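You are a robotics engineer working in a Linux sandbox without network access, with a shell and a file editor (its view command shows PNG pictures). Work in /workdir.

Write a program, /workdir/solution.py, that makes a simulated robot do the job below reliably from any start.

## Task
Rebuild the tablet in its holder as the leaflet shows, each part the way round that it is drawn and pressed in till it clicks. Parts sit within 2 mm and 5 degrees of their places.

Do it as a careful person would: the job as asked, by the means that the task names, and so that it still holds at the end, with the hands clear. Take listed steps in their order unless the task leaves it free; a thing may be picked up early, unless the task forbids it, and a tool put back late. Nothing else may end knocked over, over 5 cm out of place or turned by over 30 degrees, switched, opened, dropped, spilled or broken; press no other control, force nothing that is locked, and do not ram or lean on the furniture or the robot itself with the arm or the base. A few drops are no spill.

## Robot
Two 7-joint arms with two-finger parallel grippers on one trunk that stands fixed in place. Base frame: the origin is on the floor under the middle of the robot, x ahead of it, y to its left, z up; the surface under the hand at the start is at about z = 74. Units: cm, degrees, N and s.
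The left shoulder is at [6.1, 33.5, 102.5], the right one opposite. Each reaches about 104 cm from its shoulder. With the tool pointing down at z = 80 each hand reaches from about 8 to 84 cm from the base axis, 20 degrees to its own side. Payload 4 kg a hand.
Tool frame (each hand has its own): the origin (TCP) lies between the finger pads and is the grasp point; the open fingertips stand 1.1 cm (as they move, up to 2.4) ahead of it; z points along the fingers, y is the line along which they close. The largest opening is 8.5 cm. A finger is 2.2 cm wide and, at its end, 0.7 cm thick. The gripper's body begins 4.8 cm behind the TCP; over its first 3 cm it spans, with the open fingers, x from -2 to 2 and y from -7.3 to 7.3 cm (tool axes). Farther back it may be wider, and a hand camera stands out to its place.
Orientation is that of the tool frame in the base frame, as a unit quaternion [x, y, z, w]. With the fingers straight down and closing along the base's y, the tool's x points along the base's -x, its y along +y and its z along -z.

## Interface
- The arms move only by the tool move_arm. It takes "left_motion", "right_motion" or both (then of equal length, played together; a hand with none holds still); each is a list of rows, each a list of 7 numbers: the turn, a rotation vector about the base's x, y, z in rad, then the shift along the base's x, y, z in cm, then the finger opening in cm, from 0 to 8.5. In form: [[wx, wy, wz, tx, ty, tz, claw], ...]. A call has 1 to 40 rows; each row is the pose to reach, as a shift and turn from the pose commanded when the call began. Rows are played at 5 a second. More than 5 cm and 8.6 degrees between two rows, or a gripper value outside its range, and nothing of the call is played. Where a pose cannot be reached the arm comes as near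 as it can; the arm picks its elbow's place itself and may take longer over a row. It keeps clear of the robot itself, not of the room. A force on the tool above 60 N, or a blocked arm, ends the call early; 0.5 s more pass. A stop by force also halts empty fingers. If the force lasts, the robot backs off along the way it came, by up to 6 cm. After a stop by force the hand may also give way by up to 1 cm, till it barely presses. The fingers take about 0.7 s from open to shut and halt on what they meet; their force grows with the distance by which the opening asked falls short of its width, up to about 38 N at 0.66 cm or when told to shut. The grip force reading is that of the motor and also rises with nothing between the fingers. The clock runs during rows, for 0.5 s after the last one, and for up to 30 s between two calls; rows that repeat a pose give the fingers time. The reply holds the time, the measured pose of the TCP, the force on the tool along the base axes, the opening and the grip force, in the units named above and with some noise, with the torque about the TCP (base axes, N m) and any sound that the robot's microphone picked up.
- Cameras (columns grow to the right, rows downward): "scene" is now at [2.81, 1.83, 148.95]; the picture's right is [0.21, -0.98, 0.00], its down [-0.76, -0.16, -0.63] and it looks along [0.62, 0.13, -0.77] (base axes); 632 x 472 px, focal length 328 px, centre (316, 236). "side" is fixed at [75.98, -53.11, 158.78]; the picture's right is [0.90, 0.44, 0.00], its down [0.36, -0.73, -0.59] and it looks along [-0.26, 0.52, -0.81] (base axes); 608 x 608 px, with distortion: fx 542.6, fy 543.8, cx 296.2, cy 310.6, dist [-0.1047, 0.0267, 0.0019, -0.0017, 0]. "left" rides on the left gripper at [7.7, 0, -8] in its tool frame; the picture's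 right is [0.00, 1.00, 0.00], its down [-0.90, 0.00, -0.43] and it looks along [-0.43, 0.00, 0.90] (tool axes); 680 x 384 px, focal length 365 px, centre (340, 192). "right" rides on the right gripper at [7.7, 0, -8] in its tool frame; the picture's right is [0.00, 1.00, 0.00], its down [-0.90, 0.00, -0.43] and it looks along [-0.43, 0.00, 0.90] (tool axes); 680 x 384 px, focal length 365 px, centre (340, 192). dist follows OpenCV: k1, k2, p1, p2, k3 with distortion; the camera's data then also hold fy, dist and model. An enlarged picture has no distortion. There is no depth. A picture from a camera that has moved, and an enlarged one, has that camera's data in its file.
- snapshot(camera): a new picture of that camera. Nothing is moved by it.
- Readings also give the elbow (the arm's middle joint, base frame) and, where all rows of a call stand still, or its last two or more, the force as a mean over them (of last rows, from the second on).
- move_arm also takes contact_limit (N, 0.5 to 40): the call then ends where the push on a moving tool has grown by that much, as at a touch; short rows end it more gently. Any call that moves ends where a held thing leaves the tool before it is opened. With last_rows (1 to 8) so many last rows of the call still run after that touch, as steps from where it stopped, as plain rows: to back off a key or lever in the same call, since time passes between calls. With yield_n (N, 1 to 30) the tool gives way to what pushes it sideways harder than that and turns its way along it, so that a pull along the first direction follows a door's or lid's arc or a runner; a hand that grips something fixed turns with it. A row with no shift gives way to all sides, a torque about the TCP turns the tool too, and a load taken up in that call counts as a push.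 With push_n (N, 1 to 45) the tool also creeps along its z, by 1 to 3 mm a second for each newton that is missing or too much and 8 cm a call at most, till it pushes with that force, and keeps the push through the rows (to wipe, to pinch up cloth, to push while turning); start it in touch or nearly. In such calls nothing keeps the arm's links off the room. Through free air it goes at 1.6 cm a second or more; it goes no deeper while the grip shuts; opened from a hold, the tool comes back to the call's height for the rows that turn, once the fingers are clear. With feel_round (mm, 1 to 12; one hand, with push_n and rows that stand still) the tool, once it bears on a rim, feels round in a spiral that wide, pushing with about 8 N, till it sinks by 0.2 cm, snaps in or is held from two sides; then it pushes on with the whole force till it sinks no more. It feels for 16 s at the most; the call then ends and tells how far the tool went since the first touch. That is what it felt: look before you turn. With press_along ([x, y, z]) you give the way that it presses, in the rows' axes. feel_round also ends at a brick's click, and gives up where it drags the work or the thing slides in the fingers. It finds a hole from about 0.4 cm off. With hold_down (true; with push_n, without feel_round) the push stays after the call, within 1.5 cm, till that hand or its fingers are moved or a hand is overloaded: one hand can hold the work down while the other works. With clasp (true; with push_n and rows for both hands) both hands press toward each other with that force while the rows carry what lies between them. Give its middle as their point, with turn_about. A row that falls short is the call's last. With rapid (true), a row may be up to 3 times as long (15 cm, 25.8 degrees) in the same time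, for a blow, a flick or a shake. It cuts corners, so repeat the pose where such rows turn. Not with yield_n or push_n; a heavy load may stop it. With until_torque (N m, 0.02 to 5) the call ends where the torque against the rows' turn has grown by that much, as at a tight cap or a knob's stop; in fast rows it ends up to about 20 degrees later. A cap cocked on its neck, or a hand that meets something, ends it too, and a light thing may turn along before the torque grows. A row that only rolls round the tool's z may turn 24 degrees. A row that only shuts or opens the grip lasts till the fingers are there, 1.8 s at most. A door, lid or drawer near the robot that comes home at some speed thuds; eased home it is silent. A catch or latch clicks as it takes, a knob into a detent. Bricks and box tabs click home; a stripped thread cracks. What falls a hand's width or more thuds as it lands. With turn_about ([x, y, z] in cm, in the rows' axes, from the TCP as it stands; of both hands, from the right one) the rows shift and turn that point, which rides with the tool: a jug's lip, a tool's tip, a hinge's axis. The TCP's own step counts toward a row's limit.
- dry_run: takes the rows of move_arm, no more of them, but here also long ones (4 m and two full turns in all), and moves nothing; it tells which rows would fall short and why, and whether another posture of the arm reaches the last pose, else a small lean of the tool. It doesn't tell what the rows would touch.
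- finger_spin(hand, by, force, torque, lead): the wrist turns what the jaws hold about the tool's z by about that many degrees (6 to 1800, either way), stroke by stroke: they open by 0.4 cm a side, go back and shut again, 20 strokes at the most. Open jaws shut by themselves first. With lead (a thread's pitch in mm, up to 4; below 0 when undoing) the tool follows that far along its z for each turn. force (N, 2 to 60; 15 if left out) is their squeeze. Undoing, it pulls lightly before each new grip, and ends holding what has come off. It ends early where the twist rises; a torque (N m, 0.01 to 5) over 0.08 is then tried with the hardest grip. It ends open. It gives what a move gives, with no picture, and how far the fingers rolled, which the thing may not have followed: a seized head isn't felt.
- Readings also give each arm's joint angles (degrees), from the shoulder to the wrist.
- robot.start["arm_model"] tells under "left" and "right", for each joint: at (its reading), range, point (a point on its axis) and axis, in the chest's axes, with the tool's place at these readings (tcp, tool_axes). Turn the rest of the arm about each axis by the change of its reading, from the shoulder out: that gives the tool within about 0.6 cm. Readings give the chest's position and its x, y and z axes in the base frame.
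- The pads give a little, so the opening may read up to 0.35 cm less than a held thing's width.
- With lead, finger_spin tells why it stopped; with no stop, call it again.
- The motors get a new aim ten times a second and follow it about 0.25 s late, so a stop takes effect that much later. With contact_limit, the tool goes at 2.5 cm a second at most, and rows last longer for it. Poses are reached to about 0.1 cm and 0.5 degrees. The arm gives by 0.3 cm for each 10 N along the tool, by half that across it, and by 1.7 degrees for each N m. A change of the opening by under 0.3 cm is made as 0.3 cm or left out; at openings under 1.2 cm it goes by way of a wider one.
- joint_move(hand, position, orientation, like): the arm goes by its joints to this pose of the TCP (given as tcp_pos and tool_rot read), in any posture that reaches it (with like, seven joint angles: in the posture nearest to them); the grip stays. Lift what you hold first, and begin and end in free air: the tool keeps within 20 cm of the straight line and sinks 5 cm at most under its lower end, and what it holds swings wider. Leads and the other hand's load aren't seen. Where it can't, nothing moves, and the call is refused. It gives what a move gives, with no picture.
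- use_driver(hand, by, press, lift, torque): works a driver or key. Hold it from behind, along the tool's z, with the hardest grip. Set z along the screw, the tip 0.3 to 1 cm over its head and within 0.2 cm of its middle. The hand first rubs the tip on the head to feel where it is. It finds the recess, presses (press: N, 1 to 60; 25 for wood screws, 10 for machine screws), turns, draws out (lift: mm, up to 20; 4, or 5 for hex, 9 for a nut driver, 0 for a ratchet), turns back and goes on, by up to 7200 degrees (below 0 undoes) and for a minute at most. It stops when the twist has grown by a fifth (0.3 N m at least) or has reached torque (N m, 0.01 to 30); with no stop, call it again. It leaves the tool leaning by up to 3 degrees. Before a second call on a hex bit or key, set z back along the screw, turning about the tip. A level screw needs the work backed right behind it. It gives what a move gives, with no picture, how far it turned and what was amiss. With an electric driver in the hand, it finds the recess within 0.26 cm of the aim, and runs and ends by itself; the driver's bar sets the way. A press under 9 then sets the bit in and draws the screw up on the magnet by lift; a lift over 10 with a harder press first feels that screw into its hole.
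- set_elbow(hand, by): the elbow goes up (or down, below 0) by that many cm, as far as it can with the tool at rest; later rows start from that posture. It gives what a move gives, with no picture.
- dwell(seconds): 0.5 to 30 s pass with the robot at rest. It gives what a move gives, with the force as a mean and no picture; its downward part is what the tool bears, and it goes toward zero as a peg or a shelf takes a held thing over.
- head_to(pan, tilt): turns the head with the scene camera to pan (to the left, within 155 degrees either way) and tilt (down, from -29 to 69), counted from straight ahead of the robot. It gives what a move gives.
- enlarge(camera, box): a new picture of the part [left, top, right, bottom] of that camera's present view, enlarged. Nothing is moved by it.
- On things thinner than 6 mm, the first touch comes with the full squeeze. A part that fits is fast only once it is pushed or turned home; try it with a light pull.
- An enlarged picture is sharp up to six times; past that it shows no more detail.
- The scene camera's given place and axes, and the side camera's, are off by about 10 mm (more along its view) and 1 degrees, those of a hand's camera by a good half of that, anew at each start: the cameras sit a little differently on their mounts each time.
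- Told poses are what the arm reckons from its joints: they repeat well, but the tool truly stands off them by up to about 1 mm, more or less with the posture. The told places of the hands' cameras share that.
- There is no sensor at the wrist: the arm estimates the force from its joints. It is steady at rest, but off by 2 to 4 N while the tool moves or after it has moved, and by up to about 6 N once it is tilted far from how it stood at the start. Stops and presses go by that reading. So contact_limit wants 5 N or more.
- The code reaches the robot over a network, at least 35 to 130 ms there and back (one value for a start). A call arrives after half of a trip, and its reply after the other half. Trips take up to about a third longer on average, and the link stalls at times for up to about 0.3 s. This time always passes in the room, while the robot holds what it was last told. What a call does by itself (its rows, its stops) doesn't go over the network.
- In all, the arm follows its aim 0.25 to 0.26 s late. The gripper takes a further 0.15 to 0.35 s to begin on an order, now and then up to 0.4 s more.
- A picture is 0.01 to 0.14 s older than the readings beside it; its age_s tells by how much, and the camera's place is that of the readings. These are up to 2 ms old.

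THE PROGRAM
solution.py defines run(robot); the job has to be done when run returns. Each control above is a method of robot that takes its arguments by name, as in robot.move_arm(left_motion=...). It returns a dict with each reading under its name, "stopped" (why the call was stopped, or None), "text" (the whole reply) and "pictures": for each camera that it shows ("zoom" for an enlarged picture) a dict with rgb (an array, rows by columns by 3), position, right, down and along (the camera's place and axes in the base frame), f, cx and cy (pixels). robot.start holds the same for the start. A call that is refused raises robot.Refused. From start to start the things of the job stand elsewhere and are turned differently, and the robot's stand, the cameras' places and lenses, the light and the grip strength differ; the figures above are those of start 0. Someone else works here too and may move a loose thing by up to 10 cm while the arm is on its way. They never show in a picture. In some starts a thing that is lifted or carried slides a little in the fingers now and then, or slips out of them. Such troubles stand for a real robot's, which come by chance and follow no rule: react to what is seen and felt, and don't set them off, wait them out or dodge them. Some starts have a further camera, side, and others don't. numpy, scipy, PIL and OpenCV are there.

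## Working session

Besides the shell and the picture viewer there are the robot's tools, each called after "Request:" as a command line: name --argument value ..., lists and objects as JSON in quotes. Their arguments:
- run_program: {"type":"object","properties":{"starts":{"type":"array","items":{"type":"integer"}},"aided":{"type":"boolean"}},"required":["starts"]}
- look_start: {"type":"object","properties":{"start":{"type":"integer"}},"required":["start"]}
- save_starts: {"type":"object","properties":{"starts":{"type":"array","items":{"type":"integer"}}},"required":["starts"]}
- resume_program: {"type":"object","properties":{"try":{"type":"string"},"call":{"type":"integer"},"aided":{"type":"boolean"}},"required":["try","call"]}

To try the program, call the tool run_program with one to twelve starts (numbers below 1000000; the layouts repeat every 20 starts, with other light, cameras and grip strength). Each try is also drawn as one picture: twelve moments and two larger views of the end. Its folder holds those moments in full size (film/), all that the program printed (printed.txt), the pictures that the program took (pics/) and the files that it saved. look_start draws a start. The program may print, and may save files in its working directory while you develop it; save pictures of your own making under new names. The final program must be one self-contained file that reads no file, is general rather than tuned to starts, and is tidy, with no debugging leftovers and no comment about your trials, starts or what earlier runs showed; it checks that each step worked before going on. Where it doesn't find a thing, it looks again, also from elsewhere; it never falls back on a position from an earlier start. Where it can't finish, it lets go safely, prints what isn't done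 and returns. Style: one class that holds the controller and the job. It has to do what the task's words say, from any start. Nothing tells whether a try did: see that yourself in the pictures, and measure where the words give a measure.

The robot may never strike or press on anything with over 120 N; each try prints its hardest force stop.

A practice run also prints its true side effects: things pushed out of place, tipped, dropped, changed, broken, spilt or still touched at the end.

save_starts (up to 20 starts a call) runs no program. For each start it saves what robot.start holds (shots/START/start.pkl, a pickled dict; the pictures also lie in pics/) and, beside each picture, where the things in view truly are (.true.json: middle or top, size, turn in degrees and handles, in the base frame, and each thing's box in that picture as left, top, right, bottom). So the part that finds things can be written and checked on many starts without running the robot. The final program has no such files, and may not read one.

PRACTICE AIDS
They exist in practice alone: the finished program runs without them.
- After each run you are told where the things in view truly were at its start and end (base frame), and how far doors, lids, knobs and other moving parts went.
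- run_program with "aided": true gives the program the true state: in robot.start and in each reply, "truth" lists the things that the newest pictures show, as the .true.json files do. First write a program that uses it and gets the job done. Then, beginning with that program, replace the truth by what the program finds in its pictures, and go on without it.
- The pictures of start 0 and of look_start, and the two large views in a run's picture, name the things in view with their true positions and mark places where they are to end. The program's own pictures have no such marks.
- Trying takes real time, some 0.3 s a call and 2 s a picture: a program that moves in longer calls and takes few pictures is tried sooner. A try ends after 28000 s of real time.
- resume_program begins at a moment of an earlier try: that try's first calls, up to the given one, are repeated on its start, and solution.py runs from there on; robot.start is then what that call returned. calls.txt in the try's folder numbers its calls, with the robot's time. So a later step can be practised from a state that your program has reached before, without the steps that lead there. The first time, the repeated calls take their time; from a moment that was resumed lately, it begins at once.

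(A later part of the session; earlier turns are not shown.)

```bash
cd /workdir && cmp solution.py backups/solution_v11.py; cmp solution.py backups/solution_v12.py; grep -n "MOTOR" src/*.py; wc -l src/*.py solution.py; ls
```

```text
solution.py backups/solution_v12.py differ: byte 24884, line 484
src/b_zparts.py:85:MOTOR = part("vibration motor", [disc(0, 0, 0.6, 0.4, SILVER, 0), disc(0, 0, 0.42, 0.4, RED)], 1, low=0.03, clear=0.23)
src/b_zparts.py:116:POCKETS = [(BOARD, -0.8, 4.2), (LARGE_CAMERA, -8, 4.4), (SMALL_CAMERA, 6, 4.5), (MOTOR, -8, -0.5),
src/c_job.py:395:            self.loose[MOTOR.name] = [shift(*pose[:3, 3]) @ turn(z=np.median(turns)) for pose in self.loose[MOTOR.name]]
    81 src/a_models.py
   319 src/b_vision.py
   138 src/b_zparts.py
  1097 src/c_job.py
  1611 solution.py
  3246 total
backups
dev
pics
runs
shots
solution.py
src
start0
```

```bash
cd /workdir && cat src/b_zparts.py && sed -n 1,420p src/c_job.py
```

```text
# ---------------------------------------------------------------- the tablet and its parts

def part(name, shapes, span=360, across="uv", low=-0.05, clear=0.3, presses=((0, 0),), spread=0.0,
         foot=0.0, likeness=0.72):
    """A kind of part, and how it is handled.

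    span: the turn after which it looks the same; across: the axes along which the jaws may close;
    low: the fingertips' height over its foot when they hold it; clear: their height over its base when
    they let go; presses: where to press it in; spread: the opening for drawing it along by its top;
    likeness: the least match of its edges that counts as finding it.
    """
    return Record(name=name, shapes=shapes, edges=edges_of(shapes), span=span, across=across, low=low,
                  clear=clear, presses=presses, spread=spread, foot=foot, likeness=likeness,
                  half=shapes[0].half, height=max(shape.top for shape in shapes))


def covers(thing, pose, place, margin):
    """Whether a place is within a margin of a thing's footprint."""
    return outside(thing.shapes[0], carry_points(inverse(pose), place)[:2]) < margin


def lies_of(thing):
    """The ways in which a part can lie, each as a kind of its own: face up, face down, and on an edge."""
    body, (width, depth), height = thing.shapes[0], 2 * thing.half, thing.height
    back = box(0, 0, width, depth, height, body.colour, body.corner, height - body.top)
    edges = [box(0, 0, length, body.top, tall, body.colour, 0, 0) for length, tall in {(width, depth), (depth, width)}
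             if body.top > 0.15 * tall and length < 8]
    return [thing, part(thing.name, [back], min(thing.span, 180), "vu" if depth < width else "uv"),
            *[part(thing.name, [edge], 180, "u") for edge in edges]]


def fit_upright(view, thing, pose, reach, spread):
    """The pose and match of a part that is face up."""
    if thing is SPEAKER:  # its holes would pass for edges, and its outline is lost against a dark rim
        return fit([without_dots(view, pose[:3, 3], 0.15)], inner_edges(thing), pose, reach, spread)
    return fit([view], thing.edges, pose, reach, spread)


def turned_round(view, thing, pose, match):
    """Whether a picture shows a part some quarter turns away from the pose that was fitted to it."""
    if match > 0.9 or len(thing.shapes) == 1:
        return False
    merit = match + markings([view], thing, pose)
    others = (fit_upright(view, thing, pose @ turn(z=angle), 0.55, [1, 1, 0, 0, 0, 10])
              for angle in range(90, thing.span, 90))
    return any(its + markings([view], thing, other) > merit + 0.15 for other, its in others)


def candidates(view, thing, place, radius):
    """Guesses at a part round a place, lying any way up or leaning on something, as (lie, score, pose)."""
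    lies, slopes = lies_of(thing), [turn(*45 * turn(z=angle)[:3, 0]) for angle in range(0, 360, 45)]
    level = [(lie, *entry) for lie in lies for entry in search([view], lie.shapes, place, radius, lie.span)[:2]]
    leaning = [(thing, *search([view], thing.shapes, place, 1.4 * radius, thing.span, slope)[0]) for slope in slopes]
    return [entry for entry in level + sorted(leaning, key=lambda entry: -entry[1])[:2] if entry[1] > 0.3]


def locate_cover(views, place, radius):
    """The pose and match of the back cover round a place, where it may lean on anything."""
    levels = [search(views[:1], COVER.shapes, place + (0, 0, rise), radius)[0] for rise in (0, 1.5, 3)]
    guess = max(levels, key=lambda entry: entry[0])[1]
    return best_of(fit(views, COVER.edges, guess @ turn(u, v) @ turn(z=yaw), 1.5, [2, 2, 2, 10, 10, 5])
                   for u in (-8, 0, 8) for v in (-6, 0, 6) for yaw in (0, 180))


def block_round(thing, pose):
    """The upright block that a tilted part fills, with some room below it, and that block's pose."""
    corners = carry_points(inverse(levelled(pose)) @ pose, corners_of(thing, 0))
    low, high = corners.min(0) - (0, 0, 0.3), corners.max(0)
    width, depth, height = high - low
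    block = part(thing.name, [box(0, 0, width, depth, (height + thing.height + 0.3) / 2, GREY)])
    return block, levelled(pose) @ shift(*(low + high)[:2] / 2, low[2])


BOARD = part("main board", [
    box(0, 0, 11.2, 2.6, 0.12, GREEN, 0.1), box(4.3, 0, 0.8, 1.6, 0.35, CREAM),
    box(-2.6, 0, 3.03, 1.63, 0.4, GOLD), box(-2.6, 0, 2.7, 1.3, 0.41, DARK),
    box(1.4, 0, 1.83, 1.63, 0.4, GOLD), box(1.4, 0, 1.5, 1.3, 0.41, DARK)],
    across="v", low=-0.3, clear=0.42, presses=((-0.4, 0), (-2.6, 0), (1.4, 0)), spread=3.3)
WIDE_SHIELD = part("wide shield", shield_shapes(3.4), 180, clear=0.36)
SMALL_SHIELD = part("small shield", shield_shapes(2.2), 180, "v", clear=0.36)
LARGE_CAMERA = part("large camera", camera_shapes(1.4, 0.48, 0.6, SILVER), 90, "u", 0.02)
SMALL_CAMERA = part("small camera", camera_shapes(1.0, 0.4, 0.5, GOLD), 90, "u")
MOTOR = part("vibration motor", [disc(0, 0, 0.6, 0.4, SILVER, 0), disc(0, 0, 0.42, 0.4, RED)], 1, low=0.03, clear=0.23)
READER = part("card reader", [
    box(0, 0, 2.23, 1.43, 0.28, CREAM, 0.1, 0), box(0, 0, 2.02, 1.22, 0.38, SILVER),
    *[box(u, v, 0.5, 0.14, 0.4, DARK) for u in (-0.5, 0.5) for v in (-0.26, 0.26)]], 180, "v", -0.17)
ANTENNA = part("antenna", [
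    box(0, 0, 2.4, 0.9, 0.4, ORANGE, 0.1, 0), *[box(0.3 * k, 0, 0.13, 0.66, 0.4, GOLD) for k in range(-3, 4)]],
    180, "v")
CHARGER = part("charging board", [
    box(0, 0, 2.4, 2.0, 0.12, BLUE, 0.1), box(-0.6, 0, 0.7, 1.9, 0.46, DARK),
    box(0.73, 0, 0.84, 0.84, 0.42, SILVER, 0.1)], across="v", low=-0.25)
SOCKET = part("headphone socket", [
    box(0, 0, 1.6, 1.2, 0.55, BLUE, 0.1, 0), box(0.52, 0, 0.48, 1.08, 0.55, SILVER),
    *[box(u, 0, 0.16, 0.28, 0.55, GOLD) for u in (-0.6, -0.3, 0)]], low=0.08, clear=0.44)
SPEAKER = part("loudspeaker", [
    box(0, 0, 2.2, 3.0, 0.6, DARK, 0.25, 0), box(0, 0, 1.8, 2.6, 0.6, GREY, 0.25)], 180, "u", 0.12, 0.44)
BATTERY = part("battery", [
    box(0, 0, 5.42, 7.42, 0.46, DARK, 0.1, 0.04), box(0, 3.22, 5.26, 0.82, 0.5, GOLD),
    box(0, -2.52, 3.0, 1.22, 0.5, SILVER)],
    across="u", low=0.0, clear=0.54, presses=((0, 0), (0, 2), (0, -2)), spread=3.3)
PLATE = part("white plate", [
    box(0, 0, 9.0, 2.6, 0.4, CREAM, 0.3, 0), *[box(0.4 * k, 0, 0.12, 1.8, 0.4, GREY) for k in range(-3, 4)]],
    180, "v", clear=0.25, presses=((0, 0), (-3, 0), (3, 0)), spread=6.0)
WINDOW = part("camera window", [
    box(0, 0, 2.0, 2.0, 0.4, SILVER, 0.4, 0), disc(0, 0, 0.7, 0.4, BLACK)], 90, clear=0.25)
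COVER = part("back cover", [  # its origin lies on its upper face
    box(0, 0, 20.36, 12.56, -0.05, TEAL, 0.9), disc(-8, 4.4, 0.6, 0, DARK), box(0, -2.2, 8.8, 2.4, 0, (55, 105, 92))],
    presses=((0, 0.6), (-5, 1), (5, 1)), spread=8.5, foot=-0.65, likeness=0.55)
for ribbed in (ANTENNA, PLATE):  # evenly spaced ribs would also match one rib further on
    ribbed.edges = edges_of([*ribbed.shapes[:2], ribbed.shapes[-1]])
THICKNESS, NEAR_EDGE, FAR_EDGE = 0.65, np.array([0, -6.1, -0.65]), np.array([0, 6.28, -0.5])

POCKETS = [(BOARD, -0.8, 4.2), (LARGE_CAMERA, -8, 4.4), (SMALL_CAMERA, 6, 4.5), (MOTOR, -8, -0.5),
           (READER, -8, 1.9), (ANTENNA, 8, -0.9), (CHARGER, 8.2, 1.6), (SOCKET, 8.4, 4.5),
           (SPEAKER, -8, -3.8), (SPEAKER, 8, -3.8), (BATTERY, -3.1, -1.5), (BATTERY, 3.1, -1.5)]
FLOOR = box(0, 0, 19.8, 12.0, 0, (150, 152, 152), 0.6)
TRACES = [box(u, -0.7, 0.25, 6.0, 0, ORANGE) for u in (-6.4, 6.4)]
MARKS = [box(u, v, 0.53, 0.28, 0, GOLD) for _, u, v in POCKETS]
SCREWS = [disc(u, v, 0.15, 0.02, (230, 230, 230))
          for u, v in ((-6.6, 1), (-9.3, 0.4), (-6.6, -5.2), (0, -5.6), (6.6, -5.2), (6.4, 3), (9.4, 3.3))]
TABLET = part("tablet", [
    box(0, 0, 21.2, 13.4, 0, ORANGE), box(0, 0, 20.4, 12.6, 0.37, DARK, 0.9), FLOOR, *TRACES,
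    *[box(u, v, *(2 * p.half + rim), 0, colour) for p, u, v in POCKETS for rim, colour in ((0.3, DARK), (0, GREY))],
    *MARKS])
TABLET.edges = edges_of([FLOOR, *TRACES, *MARKS, *SCREWS])[len(edges_of([FLOOR])):]
TABLET.edges = TABLET.edges[(abs(abs(TABLET.edges[:, 0]) - 6.4) > 0.1) | (abs(TABLET.edges[:, 4]) < 0.99)]

# The leaflet's steps: a part, what it goes into, and its place there.
STEPS = [(thing, TABLET, shift(u, v)) for thing, u, v in POCKETS]
STEPS[1:1] = [(WIDE_SHIELD, BOARD, shift(-2.6, 0, 0.12)), (SMALL_SHIELD, BOARD, shift(1.4, 0, 0.12))]
STEPS += [(COVER, TABLET, shift(z=0.87)), (PLATE, COVER, shift(0, -2.2)), (WINDOW, COVER, shift(-8, 4.4))]
KINDS = list({thing.name: thing for thing, _, _ in STEPS}.values())

STAND, PEDESTAL, MAT, TABLE = 1.3, -0.45, -1.37, -1.95  # where loose parts lie, from the tablet's floor
DETENT = 0.1                                # a part lies this high in its place until it is pressed in


# ---------------------------------------------------------------- the robot

DOWN = turn(y=180)
SIDEWAYS = turn(x=-90) @ turn(z=180)  # the fingers point along v and close upright
SHOULDER, WRIST = np.array([6.1, 33.5, 102.5]), 31.0
EASY_REACH, FULL_REACH = 72.0, 73.35   # from the shoulder to the wrist
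HOME_JOINTS = [-30, 20, -25, 105, 12, 58, 70]
CORNER = 1.08                          # from a fingertip's middle to its corners
HOVER, CARRY = 4.5, 1.6                # heights for looking and for carrying
CAMERA_OVER, CAMERA_UNDER = 62, -52    # the steepest leans that keep a hand off the table
CLASP = 5.0                            # the opening of hands that carry the cover between them
ATTEMPTS = 24


def tip(width):
    """How far the fingertips stand ahead of the TCP at an opening."""
    return 2.4 - 5.715 + np.sqrt(5.715 ** 2 - ((width - 1.4) / 2) ** 2)


def tips_at(lean, width, offset):
    """A leaning tool pose with the fingertips' lowest corner at the origin's height, `offset` beside it."""
    side = 1 if lean >= 0 else -1
    return shift(side * offset) @ turn(y=lean) @ DOWN @ shift(side * CORNER, 0, -tip(width))


def lowest(tool, width):
    """The height of the fingertips' lowest point."""
    corners = [(x * CORNER, y * (width / 2 + 0.3), tip(width)) for x in (-1, 1) for y in (-1, 1)]
    return carry_points(tool, corners)[:, 2].min()


def grip_on(thing, axis, flip, lean, low, roll=0):
    """The tool's pose, in a part's frame, for gripping it across an axis, and the part's width there."""
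    width, slope = 2 * thing.half["uv".index(axis)], np.tan(np.radians(max(abs(lean), 1)))
    pose = turn(z=flip + 90 * (axis == "u")) @ shift(z=low - width / 2 * np.sin(np.radians(abs(roll)))) @ turn(x=roll)
    return pose @ tips_at(lean, width, min(CORNER, 0.15 * (1 / slope - slope))), width


def row_for(aim, pose, claw):
    """The row of move_arm that leads from the pose last commanded to another one."""
    return [*Rotation.from_matrix((pose @ inverse(aim))[:3, :3]).as_rotvec().tolist(),
            *(pose[:3, 3] - aim[:3, 3]).tolist(), float(np.clip(claw, 0, 8.5))]


def cost_of(*plans):
    return sum(np.inf if plan is None else plan.cost for plan in plans)


class Setback(Exception):
    """A step went wrong; it may be tried again."""


class Impasse(Setback):
    """A step went wrong, and trying on would do harm."""


class Rebuild:
    """The controller of both arms, and the job."""

    def __init__(self, robot):
        self.robot, self.reply = robot, robot.dwell(seconds=0.5)
        self.hands = [self.new_hand("left", 1), self.new_hand("right", -1)]
        self.poses = {}        # the tablet, and the parts that are in it
        self.loose = {thing.name: [] for thing in KINDS}  # where the other parts were seen lying
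        self.holder = None     # the tablet's pose at the start
        self.done = []         # the steps that are finished
        self.clicks = 0        # parts heard to click in, less those heard to pop out
        self.work = self.new_work()

    @staticmethod
    def new_work():
        """What is known about the step in hand."""
        return Record(last_seen=None,      # where its part was lost sight of
                      before=None,         # the table as it looked before that part was touched
                      astray=np.zeros(3),  # where the part lay when it was last found again
                      tries=0,             # how often it has been found there
                      stuck=False,         # whether drawing it into its place has failed
                      popped=False,        # whether any part has popped out
                      doubted=False)       # whether it has clicked but was then not seen in its place

    def new_hand(self, name, side):
        hand = Record(name=name, side=side, shoulder=SHOULDER * [1, side, 1], claw=8.5, eye=np.eye(4),
                      floor=76.0, parked=False, held=None)
        hand.aim, hand.plain = self.tool(hand), self.robot.snapshot(camera=name)["pictures"][name]
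        hand.mount = inverse(hand.aim) @ self.told_camera(hand.plain)
        return hand

    # ------------------------------------------------------------ moving

    def tool(self, hand):
        pose = shift(*self.reply[hand.name + "_tcp_pos"])
        pose[:3, :3] = Rotation.from_quat(self.reply[hand.name + "_tool_rot"]).as_matrix()
        return pose

    def width(self, hand):
        return self.reply[hand.name + "_grip_width"]

    def force(self, hand):
        return np.array(self.reply[hand.name + "_force"])

    def holds(self, hand):
        return self.reply[hand.name + "_grip_force"] > 4 and self.width(hand) > hand.claw + 0.1

    @staticmethod
    def posture(hand, pose):
        """A tool pose as position, swing from straight down and spin, and the spin as the wrist has it."""
        axis = np.cross([0, 0, -1], pose[:3, 2])
        swing = axis * np.degrees(np.arccos(np.clip(-pose[2, 2], -1, 1))) / max(norm(axis), 1e-9)
        arm = pose[:3, 3] - WRIST * pose[:3, 2] - hand.shoulder
        bearing = np.degrees(np.arctan2(arm[1], arm[0]))
        wrist = (hand.side * (yaw_of(turn(*-swing) @ pose @ DOWN) - bearing) + 25) % 360 - 25
        return np.r_[pose[:3, 3], swing, bearing + hand.side * wrist], wrist

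    @staticmethod
    def stretch(hand, pose):
        return norm(pose[:3, 3] - WRIST * pose[:3, 2] - hand.shoulder)

    def reaches(self, hand, pose, reach=EASY_REACH):
        return self.stretch(hand, pose) <= reach and 5 <= self.posture(hand, pose)[1] <= 305

    def listen(self, reply):
        for line in reply["text"].splitlines():
            if line.startswith("heard"):
                self.clicks += line.count("snap") - line.count("pop")
                self.work.popped |= "pop" in line
        return reply

    def play(self, hand, rows, other_rows=None, **options):
        """Plays (pose, opening) rows, also the other hand's if given. The pose last commanded is kept in hand.aim."""
        tracks = [(each, rows if each is hand else other_rows) for each in self.hands if each is hand or other_rows]
        for first in range(0, len(rows), 40):
            motions = {each.name + "_motion": [row_for(each.aim, *row) for row in track[first:first + 40]]
                       for each, track in tracks}
< truncated lines 274-290 >
...) / 7.5)) + 1
            for k in range(1, count + 1):
                at = here + way * k / count
                rows.append((from_vector(at[:6]) @ turn(z=at[6]) @ DOWN, hand.claw if claw is None else claw))
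            here = here + way
        return rows

    def move(self, hand, *targets, pace=4.0, claw=None, rest=1, **options):
        rows = self.path(hand, hand.aim, *targets, pace=pace, claw=claw)
        self.play(hand, rows + rows[-1:] * rest, **options)

    def feel(self, hand, target, limit=7):
        """Moves gently to a pose or till the hand meets something. Gives whether it got there."""
        with suppress(Setback):
            self.move(hand, target, pace=0.35, contact_limit=limit)
            return True
        return False

    def travel(self, hand, target, claw=None):
        """Takes an empty hand to a pose: up first, across, then down."""
        for other in self.hands:
            if other is not hand and other.held is None:
                self.park(other)
        if np.allclose(hand.aim, target, atol=0.003) and claw in (None, hand.claw):
            return
        safe = hand.floor + HOVER + 2
        up, down = ([shift(z=safe - pose[2, 3]) @ pose] if pose[2, 3] < safe - 1 else [] for pose in (hand.aim, target))
        rows = self.path(hand, hand.aim, *up) + self.path(hand, *(up or [hand.aim]), *down, target, claw=claw)
        self.play(hand, rows + rows[-1:])

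    def lift(self, hand):
        """Raises an empty hand from what it touches, gently at first; a stop on the way does not end that."""
        start = shift(z=max(0, self.tool(hand)[2, 3] - hand.aim[2, 3])) @ hand.aim
        for _ in range(3):
            with suppress(Setback):
                rows = self.path(hand, hand.aim, shift(z=0.8) @ start, pace=0.4)
                rows += self.path(hand, shift(z=0.8) @ start, shift(z=HOVER) @ start)
                return self.play(hand, rows + rows[-1:])

    def park(self, hand):
        """Takes a hand up and aside, into a posture with room for its wrist either way."""
        if hand.parked:
            return
        home = shift(40, 44 * hand.side, 102) @ turn(z=90 * hand.side) @ DOWN
        if hand.aim[2, 3] < 96:
            aside = shift(48, 28 * hand.side, 100) @ shift(*-hand.aim[:3, 3]) @ hand.aim
            with suppress(Setback):
                self.move(hand, shift(z=3) @ hand.aim, home if hand.aim[2, 2] < -0.8 else aside)
        self.reply = self.listen(self.robot.joint_move(
            hand=hand.name, position=home[:3, 3].tolist(), like=HOME_JOINTS,
            orientation=Rotation.from_matrix(home[:3, :3]).as_quat().tolist()))
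        hand.aim, hand.parked = home, True

    def leaned(self, hand, pose, pivot, least=0):
        """The pose, tipped about a point towards the shoulder just so far that the arm reaches it."""
        away = np.r_[pivot[:2] - hand.shoulder[:2], 0]
        axis = np.cross(away, [0, 0, 1]) / norm(away)
        for angle in range(least, 62, 2):
            tipped = shift(*pivot) @ turn(*axis * angle) @ shift(*-pivot) @ pose
            if self.reaches(hand, tipped):
                return tipped
        raise Setback("a place is out of reach")

    def nearer_hand(self, place):
        return min(self.hands, key=lambda hand: norm(place - hand.shoulder))

    # ------------------------------------------------------------ looking

    @staticmethod
    def told_camera(picture):
        pose = shift(*picture["position"])
        axes = np.array([picture["right"], picture["down"], picture["along"]]).T
        pose[:3, :3] = Rotation.from_matrix(axes).as_matrix()
        return pose

    def look(self, hand, thing=None, pose=None, margin=0.6):
        """A picture from a hand's camera, enlarged on a thing if one is given, with the fingers masked."""
        if thing is None:
            picture = self.listen(self.robot.snapshot(camera=hand.name))["pictures"][hand.name]
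        else:
            plain = hand.plain
            size = np.array(plain["rgb"].shape[1::-1], float)
            whole = Record(pose=self.tool(hand) @ hand.mount @ hand.eye, f=plain["f"], centre=size / 2)
            pixels = np.clip(project(whole, carry_points(pose, corners_of(thing, margin))), 0, size)
            half = size / 2 * np.clip(max(np.ptp(pixels, axis=0) / size), 1 / 6, 1)
            middle = np.clip((pixels.min(0) + pixels.max(0)) / 2, half, size - half)
            frame = np.r_[middle - half, middle + half].tolist()
            picture = self.listen(self.robot.enlarge(camera=hand.name, box=frame))["pictures"]["zoom"]
        tool = self.told_camera(picture) @ inverse(hand.mount)
        tool[:3, 3] = self.reply[hand.name + "_tcp_pos"]
        view = Record(rgb=np.asarray(picture["rgb"], np.float32), tool=tool, pose=tool @ hand.mount @ hand.eye,
                      f=picture["f"], centre=np.array([picture["cx"], picture["cy"]]))
        view.clear = np.pad(np.ones(np.subtract(view.rgb.shape[:2], 8), np.float32), 4)
        gap = max(self.width(hand), 0) / 2
        for side in (-1, 1):
            hide(view, tool, [(x * wide, side * y, tip(2 * gap) + 0.1 - back) for x in (-1, 1)
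                              for back, wide, thick in ((0, 1.2, 0.9), (3.7, 1.3, 1.7), (7.0, 1.5, 3.0))
                              for y in (gap - 0.05, gap + thick)])
        return view

    def above(self, hand, place, distance, spin=180, lean=0):
        """A tool pose with the camera over a place."""
        camera = hand.mount @ hand.eye
        pose = (shift(*place) @ turn(z=hand.side * spin) @ DOWN
                @ shift(*-camera[:3, 3] + distance * np.array([0.25, 0, -0.97])))
        return self.leaned(hand, pose, place, lean)

    def beside(self, hand, over):
        """A second stand for a camera, a little way from a tool pose."""
        ways = [np.r_[(over[:3, :3] @ way)[:2], 0] for way in ((-6, 0, 0), (1, -6, 0), (1, 6, 0))]
        return min((shift(*way) @ over for way in ways if norm(way) > 4),
                   key=lambda stand: abs(self.stretch(hand, stand) - 50))

    def view_from_above(self, hand, place, distance, spin=180, lean=0):
        """Brings a hand's camera over a place, and takes a picture."""
        self.travel(hand, self.above(hand, place, distance, spin, lean), claw=8.5)
        return self.look(hand)

    # ------------------------------------------------------------ the tablet and the cameras

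    def find_tablet(self):
        for place in np.array([(60, 6, 76), (60, 24, 76), (60, -16, 76), (46, 4, 76)], float):
            view = self.view_from_above(self.nearer_hand(place), place, 36)
            score, pose = search([view], TABLET.shapes, place, 22)[0]
            if score > 0.4:
                self.poses[TABLET.name] = pose
                return
        raise Setback("the tablet is not to be seen")

    def calibrate(self, hand):
        """Finds how a hand's camera really sits, from views of the empty tablet and a touch of its floor."""
        sightings, tablet = [], self.poses[TABLET.name]
        for spin, lean in ((180, 0), (250, 0), (180, 24), (100, 0), (30, 0)):
            view = self.view_from_above(hand, tablet[:3, 3], 22, spin, lean)
            guess = search([view], TABLET.shapes, tablet[:3, 3], 4)[0][1]
            pose, match = best_of(fit([view], TABLET.edges, at_height(view, guess, height), 0.5, [1, 1, 1, 1, 1, 2])
                                  for height in guess[2, 3] + np.arange(-2, 2.1, 0.5))
            if match > 0.5:
                sightings.append((view.tool @ hand.mount, inverse(view.pose) @ pose))
                tablet = self.solve_eye(hand, sightings, tablet)
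        if len(sightings) < 3:
            raise Setback("the tablet's marks are not to be seen")
        touch = self.pressing_pose(hand, tablet @ shift(-3.1 * hand.side, -2.5), 0.5)
        self.travel(hand, shift(z=1) @ touch, claw=0.5)
        self.move(hand, shift(z=-0.6) @ touch, pace=0.25)
        felt = tablet[2, 3] + self.tool(hand)[2, 3] - touch[2, 3]
        if felt - tablet[2, 3] < -0.45:
            felt = None
        self.move(hand, shift(z=HOVER) @ touch)
        self.poses[TABLET.name] = self.holder = self.solve_eye(hand, sightings, tablet, felt)
        hand.floor = self.holder[2, 3]

    @staticmethod
    def solve_eye(hand, sightings, tablet, floor=None):
        def misfit(values):
            eye, pose = from_vector(values[:6]), shift(*values[6:9]) @ turn(z=values[9])
            errors = [to_vector(inverse(pose) @ told @ eye @ seen) / [0.04, 0.04, 0.05, 0.2, 0.2, 0.07]
                      for told, seen in sightings]
            return np.r_[np.ravel(errors), values[:6], 0 if floor is None else (values[8] - floor) / 0.01]

        values = least_squares(misfit, np.r_[to_vector(hand.eye), tablet[:3, 3], yaw_of(tablet)], loss="soft_l1").x
        hand.eye = from_vector(values[:6])
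        return shift(*values[6:9]) @ turn(z=values[9])

    def refresh(self, hand, base, thing=None, pose=None):
        """Notes where a base is, as this hand sees it in its present posture, past a part at a pose."""
        edges, known = base.edges, self.poses[base.name]
        if base is BOARD:  # the shields hide too much of it
            inside = inverse(self.poses[TABLET.name]) @ known
            self.poses[base.name] = self.refresh(hand, TABLET, thing, pose) @ inside
            return self.poses[base.name]
        for other, into, seat in self.done:
            if into is base:
                edges = edges[outside(other.shapes[0], edges[:, :2] - seat[:2, 3]) > 0.1]
        view = self.look(hand, base, known)
        if thing is not None:
            hide(view, pose, corners_of(thing, 0.15))
        known = levelled(known, hand.floor + (STEPS[-3][2][2, 3] if base is COVER else 0))
        seen, match = best_of(fit([view], edges, known, reach, [0.3, 0.3, 0.04, 0, 0, 0.3]) for reach in (0.25, 0.8))
        if match < 0.6 and base is TABLET:  # a grip may have lifted it onto the holder's rim
            shifted = [fit([view], edges, known @ shift(u, v), 0.8, [0.5, 0.5, 0.1, 0, 0, 2])
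                       for u in (-1, 0, 1) for v in (-1, 0, 1)]
            seen, match = best_of([(seen, match)] + [entry for entry in shifted if entry[1] > 0.72])
        if match > 0.5:
            self.poses[base.name] = seen
        return self.poses[base.name]

    # ------------------------------------------------------------ finding parts

    def missing(self, thing):
        needed = sum(step[0] is thing for step in STEPS[len(self.done):])
        return needed - len(self.loose[thing.name])

    def as_drawn(self, thing, pose):
        """Of the poses in which a part looks the same, the first from the way it is drawn."""
        turned, slack = yaw_of(pose) - yaw_of(self.poses[TABLET.name]), min(thing.span, 90) / 2
        return pose @ turn(z=(turned + slack) % thing.span - slack - turned)

    def in_tablet(self, place, margin=0.0):
        return covers(TABLET, self.poses[TABLET.name], place, margin)

    def loose_near(self, place, margin):
        """The loose parts that are known to lie within a margin of a place, with their poses."""
        return [(thing, pose) for thing in KINDS for pose in self.loose[thing.name]
                if covers(thing, pose, place, margin)]

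    def occupied(self, place):
        return self.in_tablet(place, 0.5) or bool(self.loose_near(place, 0.1))

    def shows_other(self, view, place):
        """Whether another loose part, perhaps shifted a little, is what a picture shows at a place."""
        for other, known in self.loose_near(place, 2):
            guess = search([view], other.shapes, known[:3, 3], 2, other.span)[0][1]
            pose, match = fit([view], other.edges, guess, 0.4, [1, 1, 0, 0, 0, 5])
            if match > 0.75 and covers(other, pose, place, 0.1):
                return True
        return False

    def survey(self, place, things):
        """Looks round a place for things, and notes where they lie."""
        hand = self.nearer_hand(np.r_[place[:2], 76])
        place = np.r_[place[:2], hand.floor + (STAND if things == [COVER] else PEDESTAL)]
        wide = self.view_from_above(hand, place, 36 if things[0].half.max() > 3 else 32)
        for thing in things:
            for score, guess in search([wide], thing.shapes, place, 18, thing.span)[:4]:
                if score < 0.15 or not self.missing(thing):
                    break
                if self.occupied(guess[:3, 3]):
                    continue
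                view = self.look(hand, thing, guess, 1.0)
                fits = [fit([view], thing.edges, at_height(view, guess, height), 0.8, [1, 1, 0.1, 0, 0, 8])
                        for height in (place[2], hand.floor + (MAT + TABLE) / 2 - thing.foot)]
                pose, match = max(fits, key=lambda entry: entry[1] + 0.12 * (entry is fits[0]))
                if match > thing.likeness:
                    self.loose[thing.name].append(self.as_drawn(thing, pose))

    def survey_table(self):
        tablet = self.poses[TABLET.name]
        things = [thing for thing in KINDS if thing is not COVER]
        for place, large in (((27, -1, 0), False), ((-27, 2, 0), True)):
            self.survey(carry_points(tablet, place), [t for t in things if (t.half.max() > 3) == large])
        turns = [yaw_of(pose) for thing in (SPEAKER, CHARGER, SOCKET) for pose in self.loose[thing.name]]
        if turns:  # the motor shows no way round, so it is taken to lie as its neighbours do
            self.loose[MOTOR.name] = [shift(*pose[:3, 3]) @ turn(z=np.median(turns)) for pose in self.loose[MOTOR.name]]

    def find(self, thing):
        """Where a part of this kind lies face up; looks for it if that is not known."""
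        side = -1 if thing.half.max() > 3 else 1
        places = [(28, 20), (34, 10), (28, 30)] if thing is COVER else []
        places += [(side * u, v) for u, v in ((27, -1), (34, 7), (34, -10), (18, -12), (18, 4), (0, -4), (0, -18),
                                              (46, -4), (-22, -4))]
        for u, v in places:
            if self.loose[thing.name]:
                break
            self.survey(carry_points(self.poses[TABLET.name], (u, v, 0)), [thing])
        if not self.loose[thing.name]:
            raise Setback("it is not to be seen")
        self.work.last_seen = self.loose[thing.name][-1][:3, 3]
        return self.loose[thing.name].pop()

    def overview(self, start, end):
        """Takes a picture of the way from one place to another, to tell later what has changed there."""
        hand = self.nearer_hand(start)
        middle = np.r_[(start + end)[:2] / 2 - (3, 0), hand.floor]
        middle[0] = max(middle[0], start[0] - 6.5, end[0] - 6.5)  # the picture ends 12 cm beyond this place
        self.park(hand)  # coming from there, the arm casts the same shadow each time
        self.work.before = Record(hand=hand, middle=middle, start=start, view=self.view_from_above(hand, middle, 42))

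    def trace(self, thing):
```

```bash
cd /workdir && sed -n 420,760p src/c_job.py
```

```text
    def trace(self, thing):
        """Finds a part that has gone astray by what has changed on the table. Gives how it lies, and its pose."""
        work, before = self.work, self.work.before
        self.park(before.hand)
        view = self.view_from_above(before.hand, before.middle, 42)
        patches = changes(before.view, view, before.middle[2] - 0.5)
        for patch in patches:
            patch.share = patch.area / np.prod(2 * thing.half)
            patch.vacated = norm((patch.place - before.start)[:2]) < 1
            patch.place = at_height(view, shift(*patch.place), self.ground(patch.place))[:3, 3]
            patch.doubt = (norm(patch.place - work.last_seen) + 20 * (patch.vacated or patch.share > 5)
                           + 40 * max(0, 0.5 - patch.share))
        patches = sorted((patch for patch in patches if patch.share > 0.04), key=lambda patch: patch.doubt)
        spots = [(patch.doubt, patch.place, max(0.9, patch.radius - thing.half.max())) for patch in patches[:3]]
        spots.append((20, np.r_[work.last_seen[:2], self.ground(work.last_seen)], 3.0))
        for _, place, radius in sorted(spots, key=lambda spot: spot[0]):
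            found = self.recognise(thing, place, radius + 0.4 * norm(thing.half), view)
            if found is not None:
                work.last_seen = found[1][:3, 3]
                return found
        self.survey(work.last_seen, [thing])
        for patch in patches[:1]:
            if self.missing(thing) and patch.share > 0.15 and not patch.vacated and self.count_try(patch.place) < 5:
                self.drag(shift(*patch.place), np.full(2, thing.half.min()), work.tries)
                raise Setback("it lies so that it cannot be made out")
        return thing, self.find(thing)

    def ground(self, place):
        """About the height at which a part would lie at a place."""
        return (0.2 if self.in_tablet(place) else TABLE + 0.4) + self.holder[2, 3]

    def recognise(self, thing, place, radius, overview):
        """Looks round a place for a part that may lie any way up. Gives how it lies and its pose, or None."""
        hand, views, found = self.nearer_hand(place), [], [(1.15, None)]
        over = self.above(hand, place, 26, lean=12)
        for stand in (over, self.beside(hand, over)):
            self.travel(hand, stand, claw=8.5)
            views.append(self.look(hand, thing, shift(*place), radius + 0.5 * norm(thing.half)))
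        if thing is COVER:
            pose, match = locate_cover(views, place, radius)
            LOGREC(thing, thing, 0, match, 0, 0, pose)
            return (thing, pose) if match > 0.7 else None
        heights = hand.floor + np.arange(TABLE - 0.15, 2 if self.in_tablet(place, 2) else 0, 0.4)
        for lie, score, guess in candidates(views[0], thing, place, radius):
            pose, match = locate(views, lie, guess, heights)
            face = carry_points(pose, floor_grid(lie.half, 8) + [0, 0, lie.height])
            middle, new = face.mean((0, 1)), sample(overview.changed, project(overview, face)).mean() > 0.3
            by_stand = norm((middle - self.work.before.start)[:2])
            marks = markings(views, thing, pose) if lie is thing else 0
            if lie is thing:
                shows = score > 0.4 and marks > 0.45
            else:
                clear_back = lie.height == thing.height and new and score > 0.6 and match > 1
                empty_stand = abs(middle[2] - hand.floor - PEDESTAL) < 0.3 and (by_stand < 0.8 or not new)
                shows = (clear_back or stands_out(views[0], lie, pose)) and not empty_stand
            ground = hand.floor + (0 if self.in_tablet(middle, -0.4) else MAT if by_stand < 2.2 else TABLE)
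            possible = (shows and match > 0.68 and ground - 0.4 < pose[2, 3] + lie.foot < heights[-1] + 0.25
                        and (new or not self.occupied(middle)) and not self.shows_other(views[0], middle))
            LOGREC(thing, lie, score, match, new, possible, pose)
            if possible:
                merit = score + match + 0.4 * marks - 0.1 * (tilt_of(guess) > 1)
                found.append((merit, (lie, self.as_drawn(lie, pose))))
        return max(found, key=lambda entry: entry[0])[1]

    def sight(self, hand, thing, pose, margin=1.0, depth=0.0):
        """Looks at a part that should lie near a pose, within `depth` of its height. Gives picture, pose and match."""
        view = self.look(hand, thing, pose, margin)
        spread = [1, 1, 0.15, 0.7, 0.4, 3] if thing is COVER else [1, 1, depth, 0, 0, 10]
        fits = [fit_upright(view, thing, pose, 0.8 * margin, spread)]
        if fits[0][1] < thing.likeness:
            radius = margin + 1 + 0.3 * thing.half.max()
            view = self.look(hand, thing, pose, radius + 0.5)
            for _, guess in search([view], thing.shapes, pose[:3, 3], radius, thing.span)[:3]:
                turned = (yaw_of(guess) - yaw_of(pose) + thing.span / 2) % thing.span - thing.span / 2
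                guess = levelled(shift(*guess[:3, 3]) @ turn(z=yaw_of(pose) + turned))
                fits.append(fit_upright(view, thing, guess, 0.4, spread))
                if abs(turned) < 50:
                    break
        seen, match = best_of(fits)
        if match < 0.75 * thing.likeness:
            raise Setback("it does not lie where it should")
        if abs(yaw_of(inverse(pose) @ seen)) > 55 or turned_round(view, thing, seen, match):
            raise Setback("it lies the wrong way round")
        return view, seen, match

    def measure(self, hand, thing, pose, over):
        """A lying part's exact pose, from two pictures; the hand ends `over` it."""
        views, rays = [], []
        for stand in (self.beside(hand, over), over):
            self.travel(hand, stand)
            view, pose, _ = self.sight(hand, thing, pose, depth=0.3)
            views.append(view)
            rays.append((pose[:3, 3] - view.pose[:3, 3], view.pose[:3, 3]))
        (first, start), (second, end) = rays
        pose[:3, 3] = end + np.linalg.lstsq(np.c_[second, -first], start - end, rcond=None)[0][0] * second
        pose, match = fit(views, thing.edges, pose, 0.15, [0.3, 0.3, 0.3, 0, 0, 2])
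        if match < 0.6 or not TABLE - 0.3 < pose[2, 3] + thing.foot - hand.floor < 2:
            raise Setback("it does not lie flat where it was seen")
        for height in hand.floor + np.array([PEDESTAL, MAT, TABLE]):
            if abs(pose[2, 3] - height) < 0.15:
                pose = at_height(views[-1], pose, (pose[2, 3] + height) / 2)
        return pose

    def free_spot(self, hand):
        """A bare spot of the table before the tablet that both hands reach."""
        spots = [self.poses[TABLET.name] @ shift(u, v, TABLE) for u in (-4, 0, 4) for v in (-12, -16)]
        view, costs = self.view_from_above(hand, spots[2][:3, 3], 28), []
        for spot in spots:
            colours = sample(softened(view, spot[:3, 3], 0.2), project(view, carry_points(spot, floor_grid((3, 3), 3))))
            far = max(self.stretch(each, shift(z=HOVER + 2.5) @ spot @ DOWN) for each in self.hands)
            costs.append(abs(colours - np.median(colours, axis=(0, 1))).max() + 10 * max(0, abs(far - 66) - 4))
        return spots[np.argmin(costs)]

    # ------------------------------------------------------------ handling parts

    def plan(self, thing, pose, goal, steepest, axes, aside=np.eye(4)):
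        """The hand and grip that take a part from its pose to the goal with the least lean, or None."""
        plans = []
        low = thing.low if abs(pose[2, 3] - self.holder[2, 3] - PEDESTAL) < 0.4 else min(-0.06, thing.low + 0.2)
        for hand, axis, flip, lean, roll in itertools.product(
                self.hands, axes, (0, 180), range(-steepest, steepest + 1, 2), (0, -3, 3, -6, 6)):
            grip, width = grip_on(thing, axis, flip, lean, low - 0.003 * abs(lean), roll)
            ends = [shift(z=HOVER) @ end @ aside @ grip for end in (pose, goal)]
            stretch = max(self.stretch(hand, end) for end in ends)
            if stretch <= FULL_REACH and all(self.reaches(hand, end, FULL_REACH) for end in ends):
                wrists = [self.posture(hand, end)[1] for end in ends]
                cost = (max(lean, -2 * lean) + 8 * abs(roll) + 2 * hand.parked + 8 * max(0, stretch - EASY_REACH)
                        + 0.02 * abs(wrists[0] - wrists[1]) + 0.01 * abs(wrists[0] - 180)
                        + 0.03 * max(0, 30 - min(wrists), max(wrists) - 270))
                plans.append(Record(cost=cost, hand=hand, grip=aside @ grip, width=width))
        return min(plans, key=lambda plan: plan.cost, default=None)

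    def approach(self, pose, plan):
        """Takes the open hand to where it will come at a part from."""
        if plan is None:
            raise Setback("it is out of reach")
        over = shift(z=HOVER) @ pose @ plan.grip
        if over[2, 2] > -0.7:
            over = shift(z=2.5) @ pose @ plan.grip @ shift(z=-HOVER)
        self.travel(plan.hand, over, claw=min(8.5, plan.width + 0.8))
        return over

    def grasp(self, thing, pose, plan, slack):
        """Feels down beside a part whose size is known to within `slack`, grips it and lifts it, and it alone."""
        hand, target = plan.hand, pose @ plan.grip
        self.feel(hand, target, 9)
        short, opening = self.tool(hand)[2, 3] - target[2, 3], hand.claw
        if short > thing.height + slack - 0.37:
            raise Setback("there is no room for the fingers")
        for height in max(0, short - 0.15), short + 0.27:  # the second is clear of the pockets' rims
            self.move(hand, shift(z=height) @ target, claw=plan.width - slack - 0.05, rest=3)
            if not self.holds(hand) or abs(self.width(hand) - plan.width) > slack:
                break
            before = self.look(hand)
            hand.held = inverse(before.tool) @ pose
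            self.move(hand, shift(z=short + 0.9) @ target, pace=0.45)
            if not comes_along(before, self.look(hand), thing, pose):
                return
            self.move(hand, shift(z=height) @ target, pace=0.3)
            self.move(hand, hand.aim, claw=opening, rest=3)
            hand.held = None
        raise Setback("the grip missed it")

    def pick(self, thing, pose, plan):
        """Measures a lying part, grips it, lifts it and notes how it sits in the fingers."""
        over, hand = self.approach(pose, plan), plan.hand
        pose = self.measure(hand, thing, pose, over)
        lifted = shift(z=max(1.2, hand.floor + CARRY - pose[2, 3])) @ pose @ plan.grip
        self.move(hand, lifted, rest=0)
        self.grasp(thing, pose, plan, 0.25)
        hand.held = hand.held @ turn(z=-yaw_of(plan.grip @ hand.held))
        if not self.look_at_held(hand, thing):
            raise Setback("the grip missed it")
        self.move(hand, lifted, pace=0.7, rest=0)

    def look_at_held(self, hand, thing):
        """Checks that a part is still held, and notes how. Gives whether it could be seen."""
        if not self.holds(hand):
            raise Setback("it slipped out of the fingers")
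        view = self.look(hand, thing, self.tool(hand) @ hand.held)
        pose, match = best_of(fit_upright(view, thing, view.tool @ hand.held, reach, [0.2, 0.2, 0, 0, 0, 0.1])
                              for reach in (0.4, 1.0))
        if match > 0.5:
            hand.held = inverse(view.tool) @ pose
        return match > 0.5

    def set_down(self, hand, thing, goal, base=None):
        """Carries a held part over the goal, lowers it and lets go. With a base the goal is a place in that."""
        place = goal if base is None else self.poses[base.name] @ goal
        height = max(hand.floor, place[2, 3]) + CARRY
        self.move(hand, *[levelled(end, height) @ inverse(hand.held) for end in (hand.aim @ hand.held, place)],
                  pace=3.0, rest=2)
        self.look_at_held(hand, thing)
        ground = place[2, 3] + 0.03
        if base is not None:
            place = self.refresh(hand, base, thing, self.tool(hand) @ hand.held) @ goal
            ground = self.poses[base.name][2, 3] + thing.clear
        target = place @ inverse(hand.held)
        target = shift(z=max(0, ground - lowest(target, self.width(hand)))) @ target
        self.move(hand, shift(z=0.5) @ target, pace=0.5, contact_limit=10)
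        self.move(hand, target, pace=0.15)
        self.release(hand)
        return place

    def release(self, hand, opening=0.3):
        """Opens the fingers a little and lifts them."""
        if hand.held is not None:
            self.work.last_seen, hand.held = (hand.aim @ hand.held)[:3, 3], None
        with suppress(Setback):
            self.move(hand, hand.aim, claw=min(8.5, self.width(hand) + opening), rest=3)
        self.lift(hand)

    def bring(self, thing, pose, base, seat):
        """Lays a part in its place, by way of the table if no one grip suits both ends. Gives the hand."""
        goal, axes = shift(z=DETENT) @ seat, thing.across
        place = self.poses[base.name] @ goal
        plan = self.plan(thing, pose, place, 16, axes)
        if cost_of(plan) > (99 if thing is BOARD else 20):
            spot = self.free_spot(self.nearer_hand(pose[:3, 3]))
            relays = [(self.plan(thing, pose, rest, 30, axes), self.plan(thing, rest, place, 30, axes), rest)
                      for rest in (spot @ turn(z=yaw) for yaw in (0, 70, -70))]
            first, second, rest = min(relays, key=lambda relay: cost_of(*relay[:2]))
            if cost_of(first, second) + 10 < cost_of(plan):
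                self.pick(thing, pose, first)
                pose, plan = self.set_down(first.hand, thing, rest), second
        self.pick(thing, pose, plan)
        self.set_down(plan.hand, thing, goal, base)
        return plan.hand

    # ------------------------------------------------------------ parts that have gone astray

    def count_try(self, place):
        """How often the part has been found at this place before."""
        work = self.work
        work.tries = work.tries + 1 if norm((place - work.astray)[:2]) < 0.8 else 0
        work.astray = place
        return work.tries

    def drag(self, top, half, choice):
        """Moves a part towards open ground: drawn by its top or swept along, the best way or one that is next best."""
        tablet, place = self.poses[TABLET.name], top[:3, 3]
        u, v, _ = carry_points(inverse(tablet), place)
        homeward = tablet[:2, :2] @ ((3.1 * np.sign(u) - u, -1.5 - v) if self.in_tablet(place) else (-u, -14 - v))
        lure = 0.04 * homeward / norm(homeward) + 0.5 * top[:2, 2]

        def cost(way):
            stations = [shift(*far * way) @ levelled(top) for far in (1.3, 2.6)]
            return np.mean([clutter(self.work.before.view, station, half + 0.5) for station in stations]) - lure @ way

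        way = sorted((turn(z=angle)[:2, 0] for angle in range(0, 360, 45)), key=cost)[2 * choice % 7]
        hand, spot = self.nearer_hand(place), shift(*place) @ turn(z=yaw_of(tablet))
        flat = tilt_of(self.pressing_pose(hand, spot) @ DOWN) < 1  # flat fingertips may overhang the part
        ahead, sink = 0.7 if flat else min(0.6, 0.7 * half.min()), 0
        if choice % 2 and not self.in_tablet(place) and half.max() < 3:
            ahead, sink = -half.max() - 1.3, 0.3
        self.draw(hand, shift(*ahead * way, -sink) @ spot, shift(*(2.6 - min(0, ahead)) * way), 0, 0.5)

    def grips_by_room(self, lie, lying):
        """The ways to grip a part, as axis and shift from its middle; those with most room for the fingers first."""
        (block, pose), grips = block_round(lie, lying), []
        for (axis, across), side in itertools.product(zip("uv", np.eye(2)), (0, -1, 1)):
            along = across[::-1]
            aside = shift(*side * along * max(0.75, 0.6 * block.half @ along))
            fingers = [pose @ aside @ shift(*way * across * (block.half + 0.65)) for way in (-1, 1)]
            cost = max(clutter(self.work.before.view, finger, 0.55 * across + 1.1 * along) for finger in fingers)
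            cost += max(0, abs(across @ pose[:2, :2].T @ lying[:2, 2]) - 0.35)  # what it leans on is in the way
            if block.half @ across < 3.9:
                grips.append((cost + 0.03 * abs(side) + 0.03 * (axis not in lie.across), axis, aside))
        return [grip[1:] for grip in sorted(grips, key=lambda grip: grip[0])]

    def clear_away(self, block, pose, axis, aside, rests):
        """Takes whatever fills a block to one of some poses on open ground. Gives that pose."""
        plan, rest = min(((self.plan(block, pose, rest, 30, axis, aside), rest) for rest in rests),
                         key=lambda entry: cost_of(entry[0]))
        over, hand = self.approach(pose, plan), plan.hand
        self.grasp(block, pose, plan, 0.55)
        self.move(hand, shift(z=-2) @ over, pace=0.5)
        return self.set_down(hand, block, rest)

    def turning_spot(self, spot, across):
        """The hand that can lean far over at a spot, its heading there, and how a part has to lie for it."""
        hand = max(self.hands, key=lambda each: norm(spot[:3, 3] - each.shoulder))
        for angle in (25, 15, 5, -5):
            heading = shift(*spot[:3, 3]) @ turn(z=-angle * hand.side)
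            if self.stretch(hand, heading @ turn(z=180) @ tips_at(CAMERA_OVER, 2, 0)) > 38:
                break
        return hand, heading, heading @ turn(z=-90 * (across == "u"))

    def turn_over(self, hand, thing, lie, pose, heading):
        """Grips a part that stands on an edge or lies face down, leans the hand far over and lets it topple."""
        across = lie.across[0]
        first, last = (0, CAMERA_OVER) if lie.height > thing.height else (CAMERA_OVER, CAMERA_UNDER)
        grip, width = grip_on(lie, across, 180, first, -0.08)
        to_end = max(0, lie.half["vu".index(across)] - 0.9) * grip[:2, 2]
        self.pick(lie, pose, Record(hand=hand, grip=shift(*-to_end) @ grip, width=width))
        target = heading @ turn(z=180 * (last > 0)) @ tips_at(last, self.width(hand), 0)
        foot = carry_points(target @ hand.held, corners_of(lie, 0))[:, 2].min()
        target = shift(z=0.1 + max(0, heading[2, 3] - foot)) @ target
        height = max(hand.floor + 5, target[2, 3] + 3)
        self.move(hand, *[shift(z=height - end[2, 3]) @ end for end in (hand.aim, target)], pace=3.0)
        self.feel(hand, target)
        self.release(hand, 1.2)

    def fetch(self, thing, lie, pose, base, seat):
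        """Lays a part that has gone astray in its place; tries another way each time. Gives the hand."""
        rounds, tries = divmod(self.count_try(pose[:3, 3]), 3)
        block, upright = block_round(lie, pose)
        grips = self.grips_by_room(lie, pose)
        if tries == 2 or not grips:
            self.drag(pose @ shift(z=lie.height), block.half, rounds)
            raise Setback("it had to be drawn clear")
        axis, aside = grips[(2 * rounds + tries) % len(grips)]
        if lie is not thing:
            hand, heading, rest = self.turning_spot(self.free_spot(self.nearer_hand(pose[:3, 3])), lie.across[0])
            self.clear_away(block, upright, axis, aside, [rest, rest @ turn(z=180)])
            self.turn_over(hand, thing, lie, rest, heading)
            self.work.tries = -1
            raise Setback("it had to be turned over")
        self.work.stuck = False
        if tilt_of(pose) > 6 or aside[:2, 3].any() or axis not in thing.across:
            if thing is BOARD:  # it is too thin to be taken up again from the table
                place = self.poses[base.name] @ seat
                self.clear_away(block, upright, axis, aside, [place @ shift(z=0.4), place @ shift(0, -5, 0.3)])
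                raise Setback("it had to be laid on the tablet")
            spot = self.free_spot(self.nearer_hand(pose[:3, 3]))
            pose = self.clear_away(block, upright, axis, aside, [spot @ turn(z=yaw) for yaw in (0, 70, -70)])
        return self.bring(thing, levelled(pose), base, seat)

    # ------------------------------------------------------------ pressing

    def pressing_pose(self, hand, spot, claw=0.0):
        """The pose in which a hand's fingertips touch a spot; spread ones stand side by side along u."""
        wrist = self.posture(hand, hand.aim)[1]
        poses = [(max(lean, -2 * lean) + 0.02 * abs(self.posture(hand, pose)[1] - wrist), pose)
                 for lean in range(-12, 41, 2) for spin in ((90, 270) if claw > 1 else (0, 90, 180, 270))
                 for pose in [spot @ turn(z=spin) @ tips_at(lean, claw, CORNER if lean == 0 else 0)]
                 if self.reaches(hand, shift(z=HOVER) @ pose)]
        if not poses:
            raise Setback("a place is out of reach")
        return min(poses, key=lambda entry: entry[0])[1]
```

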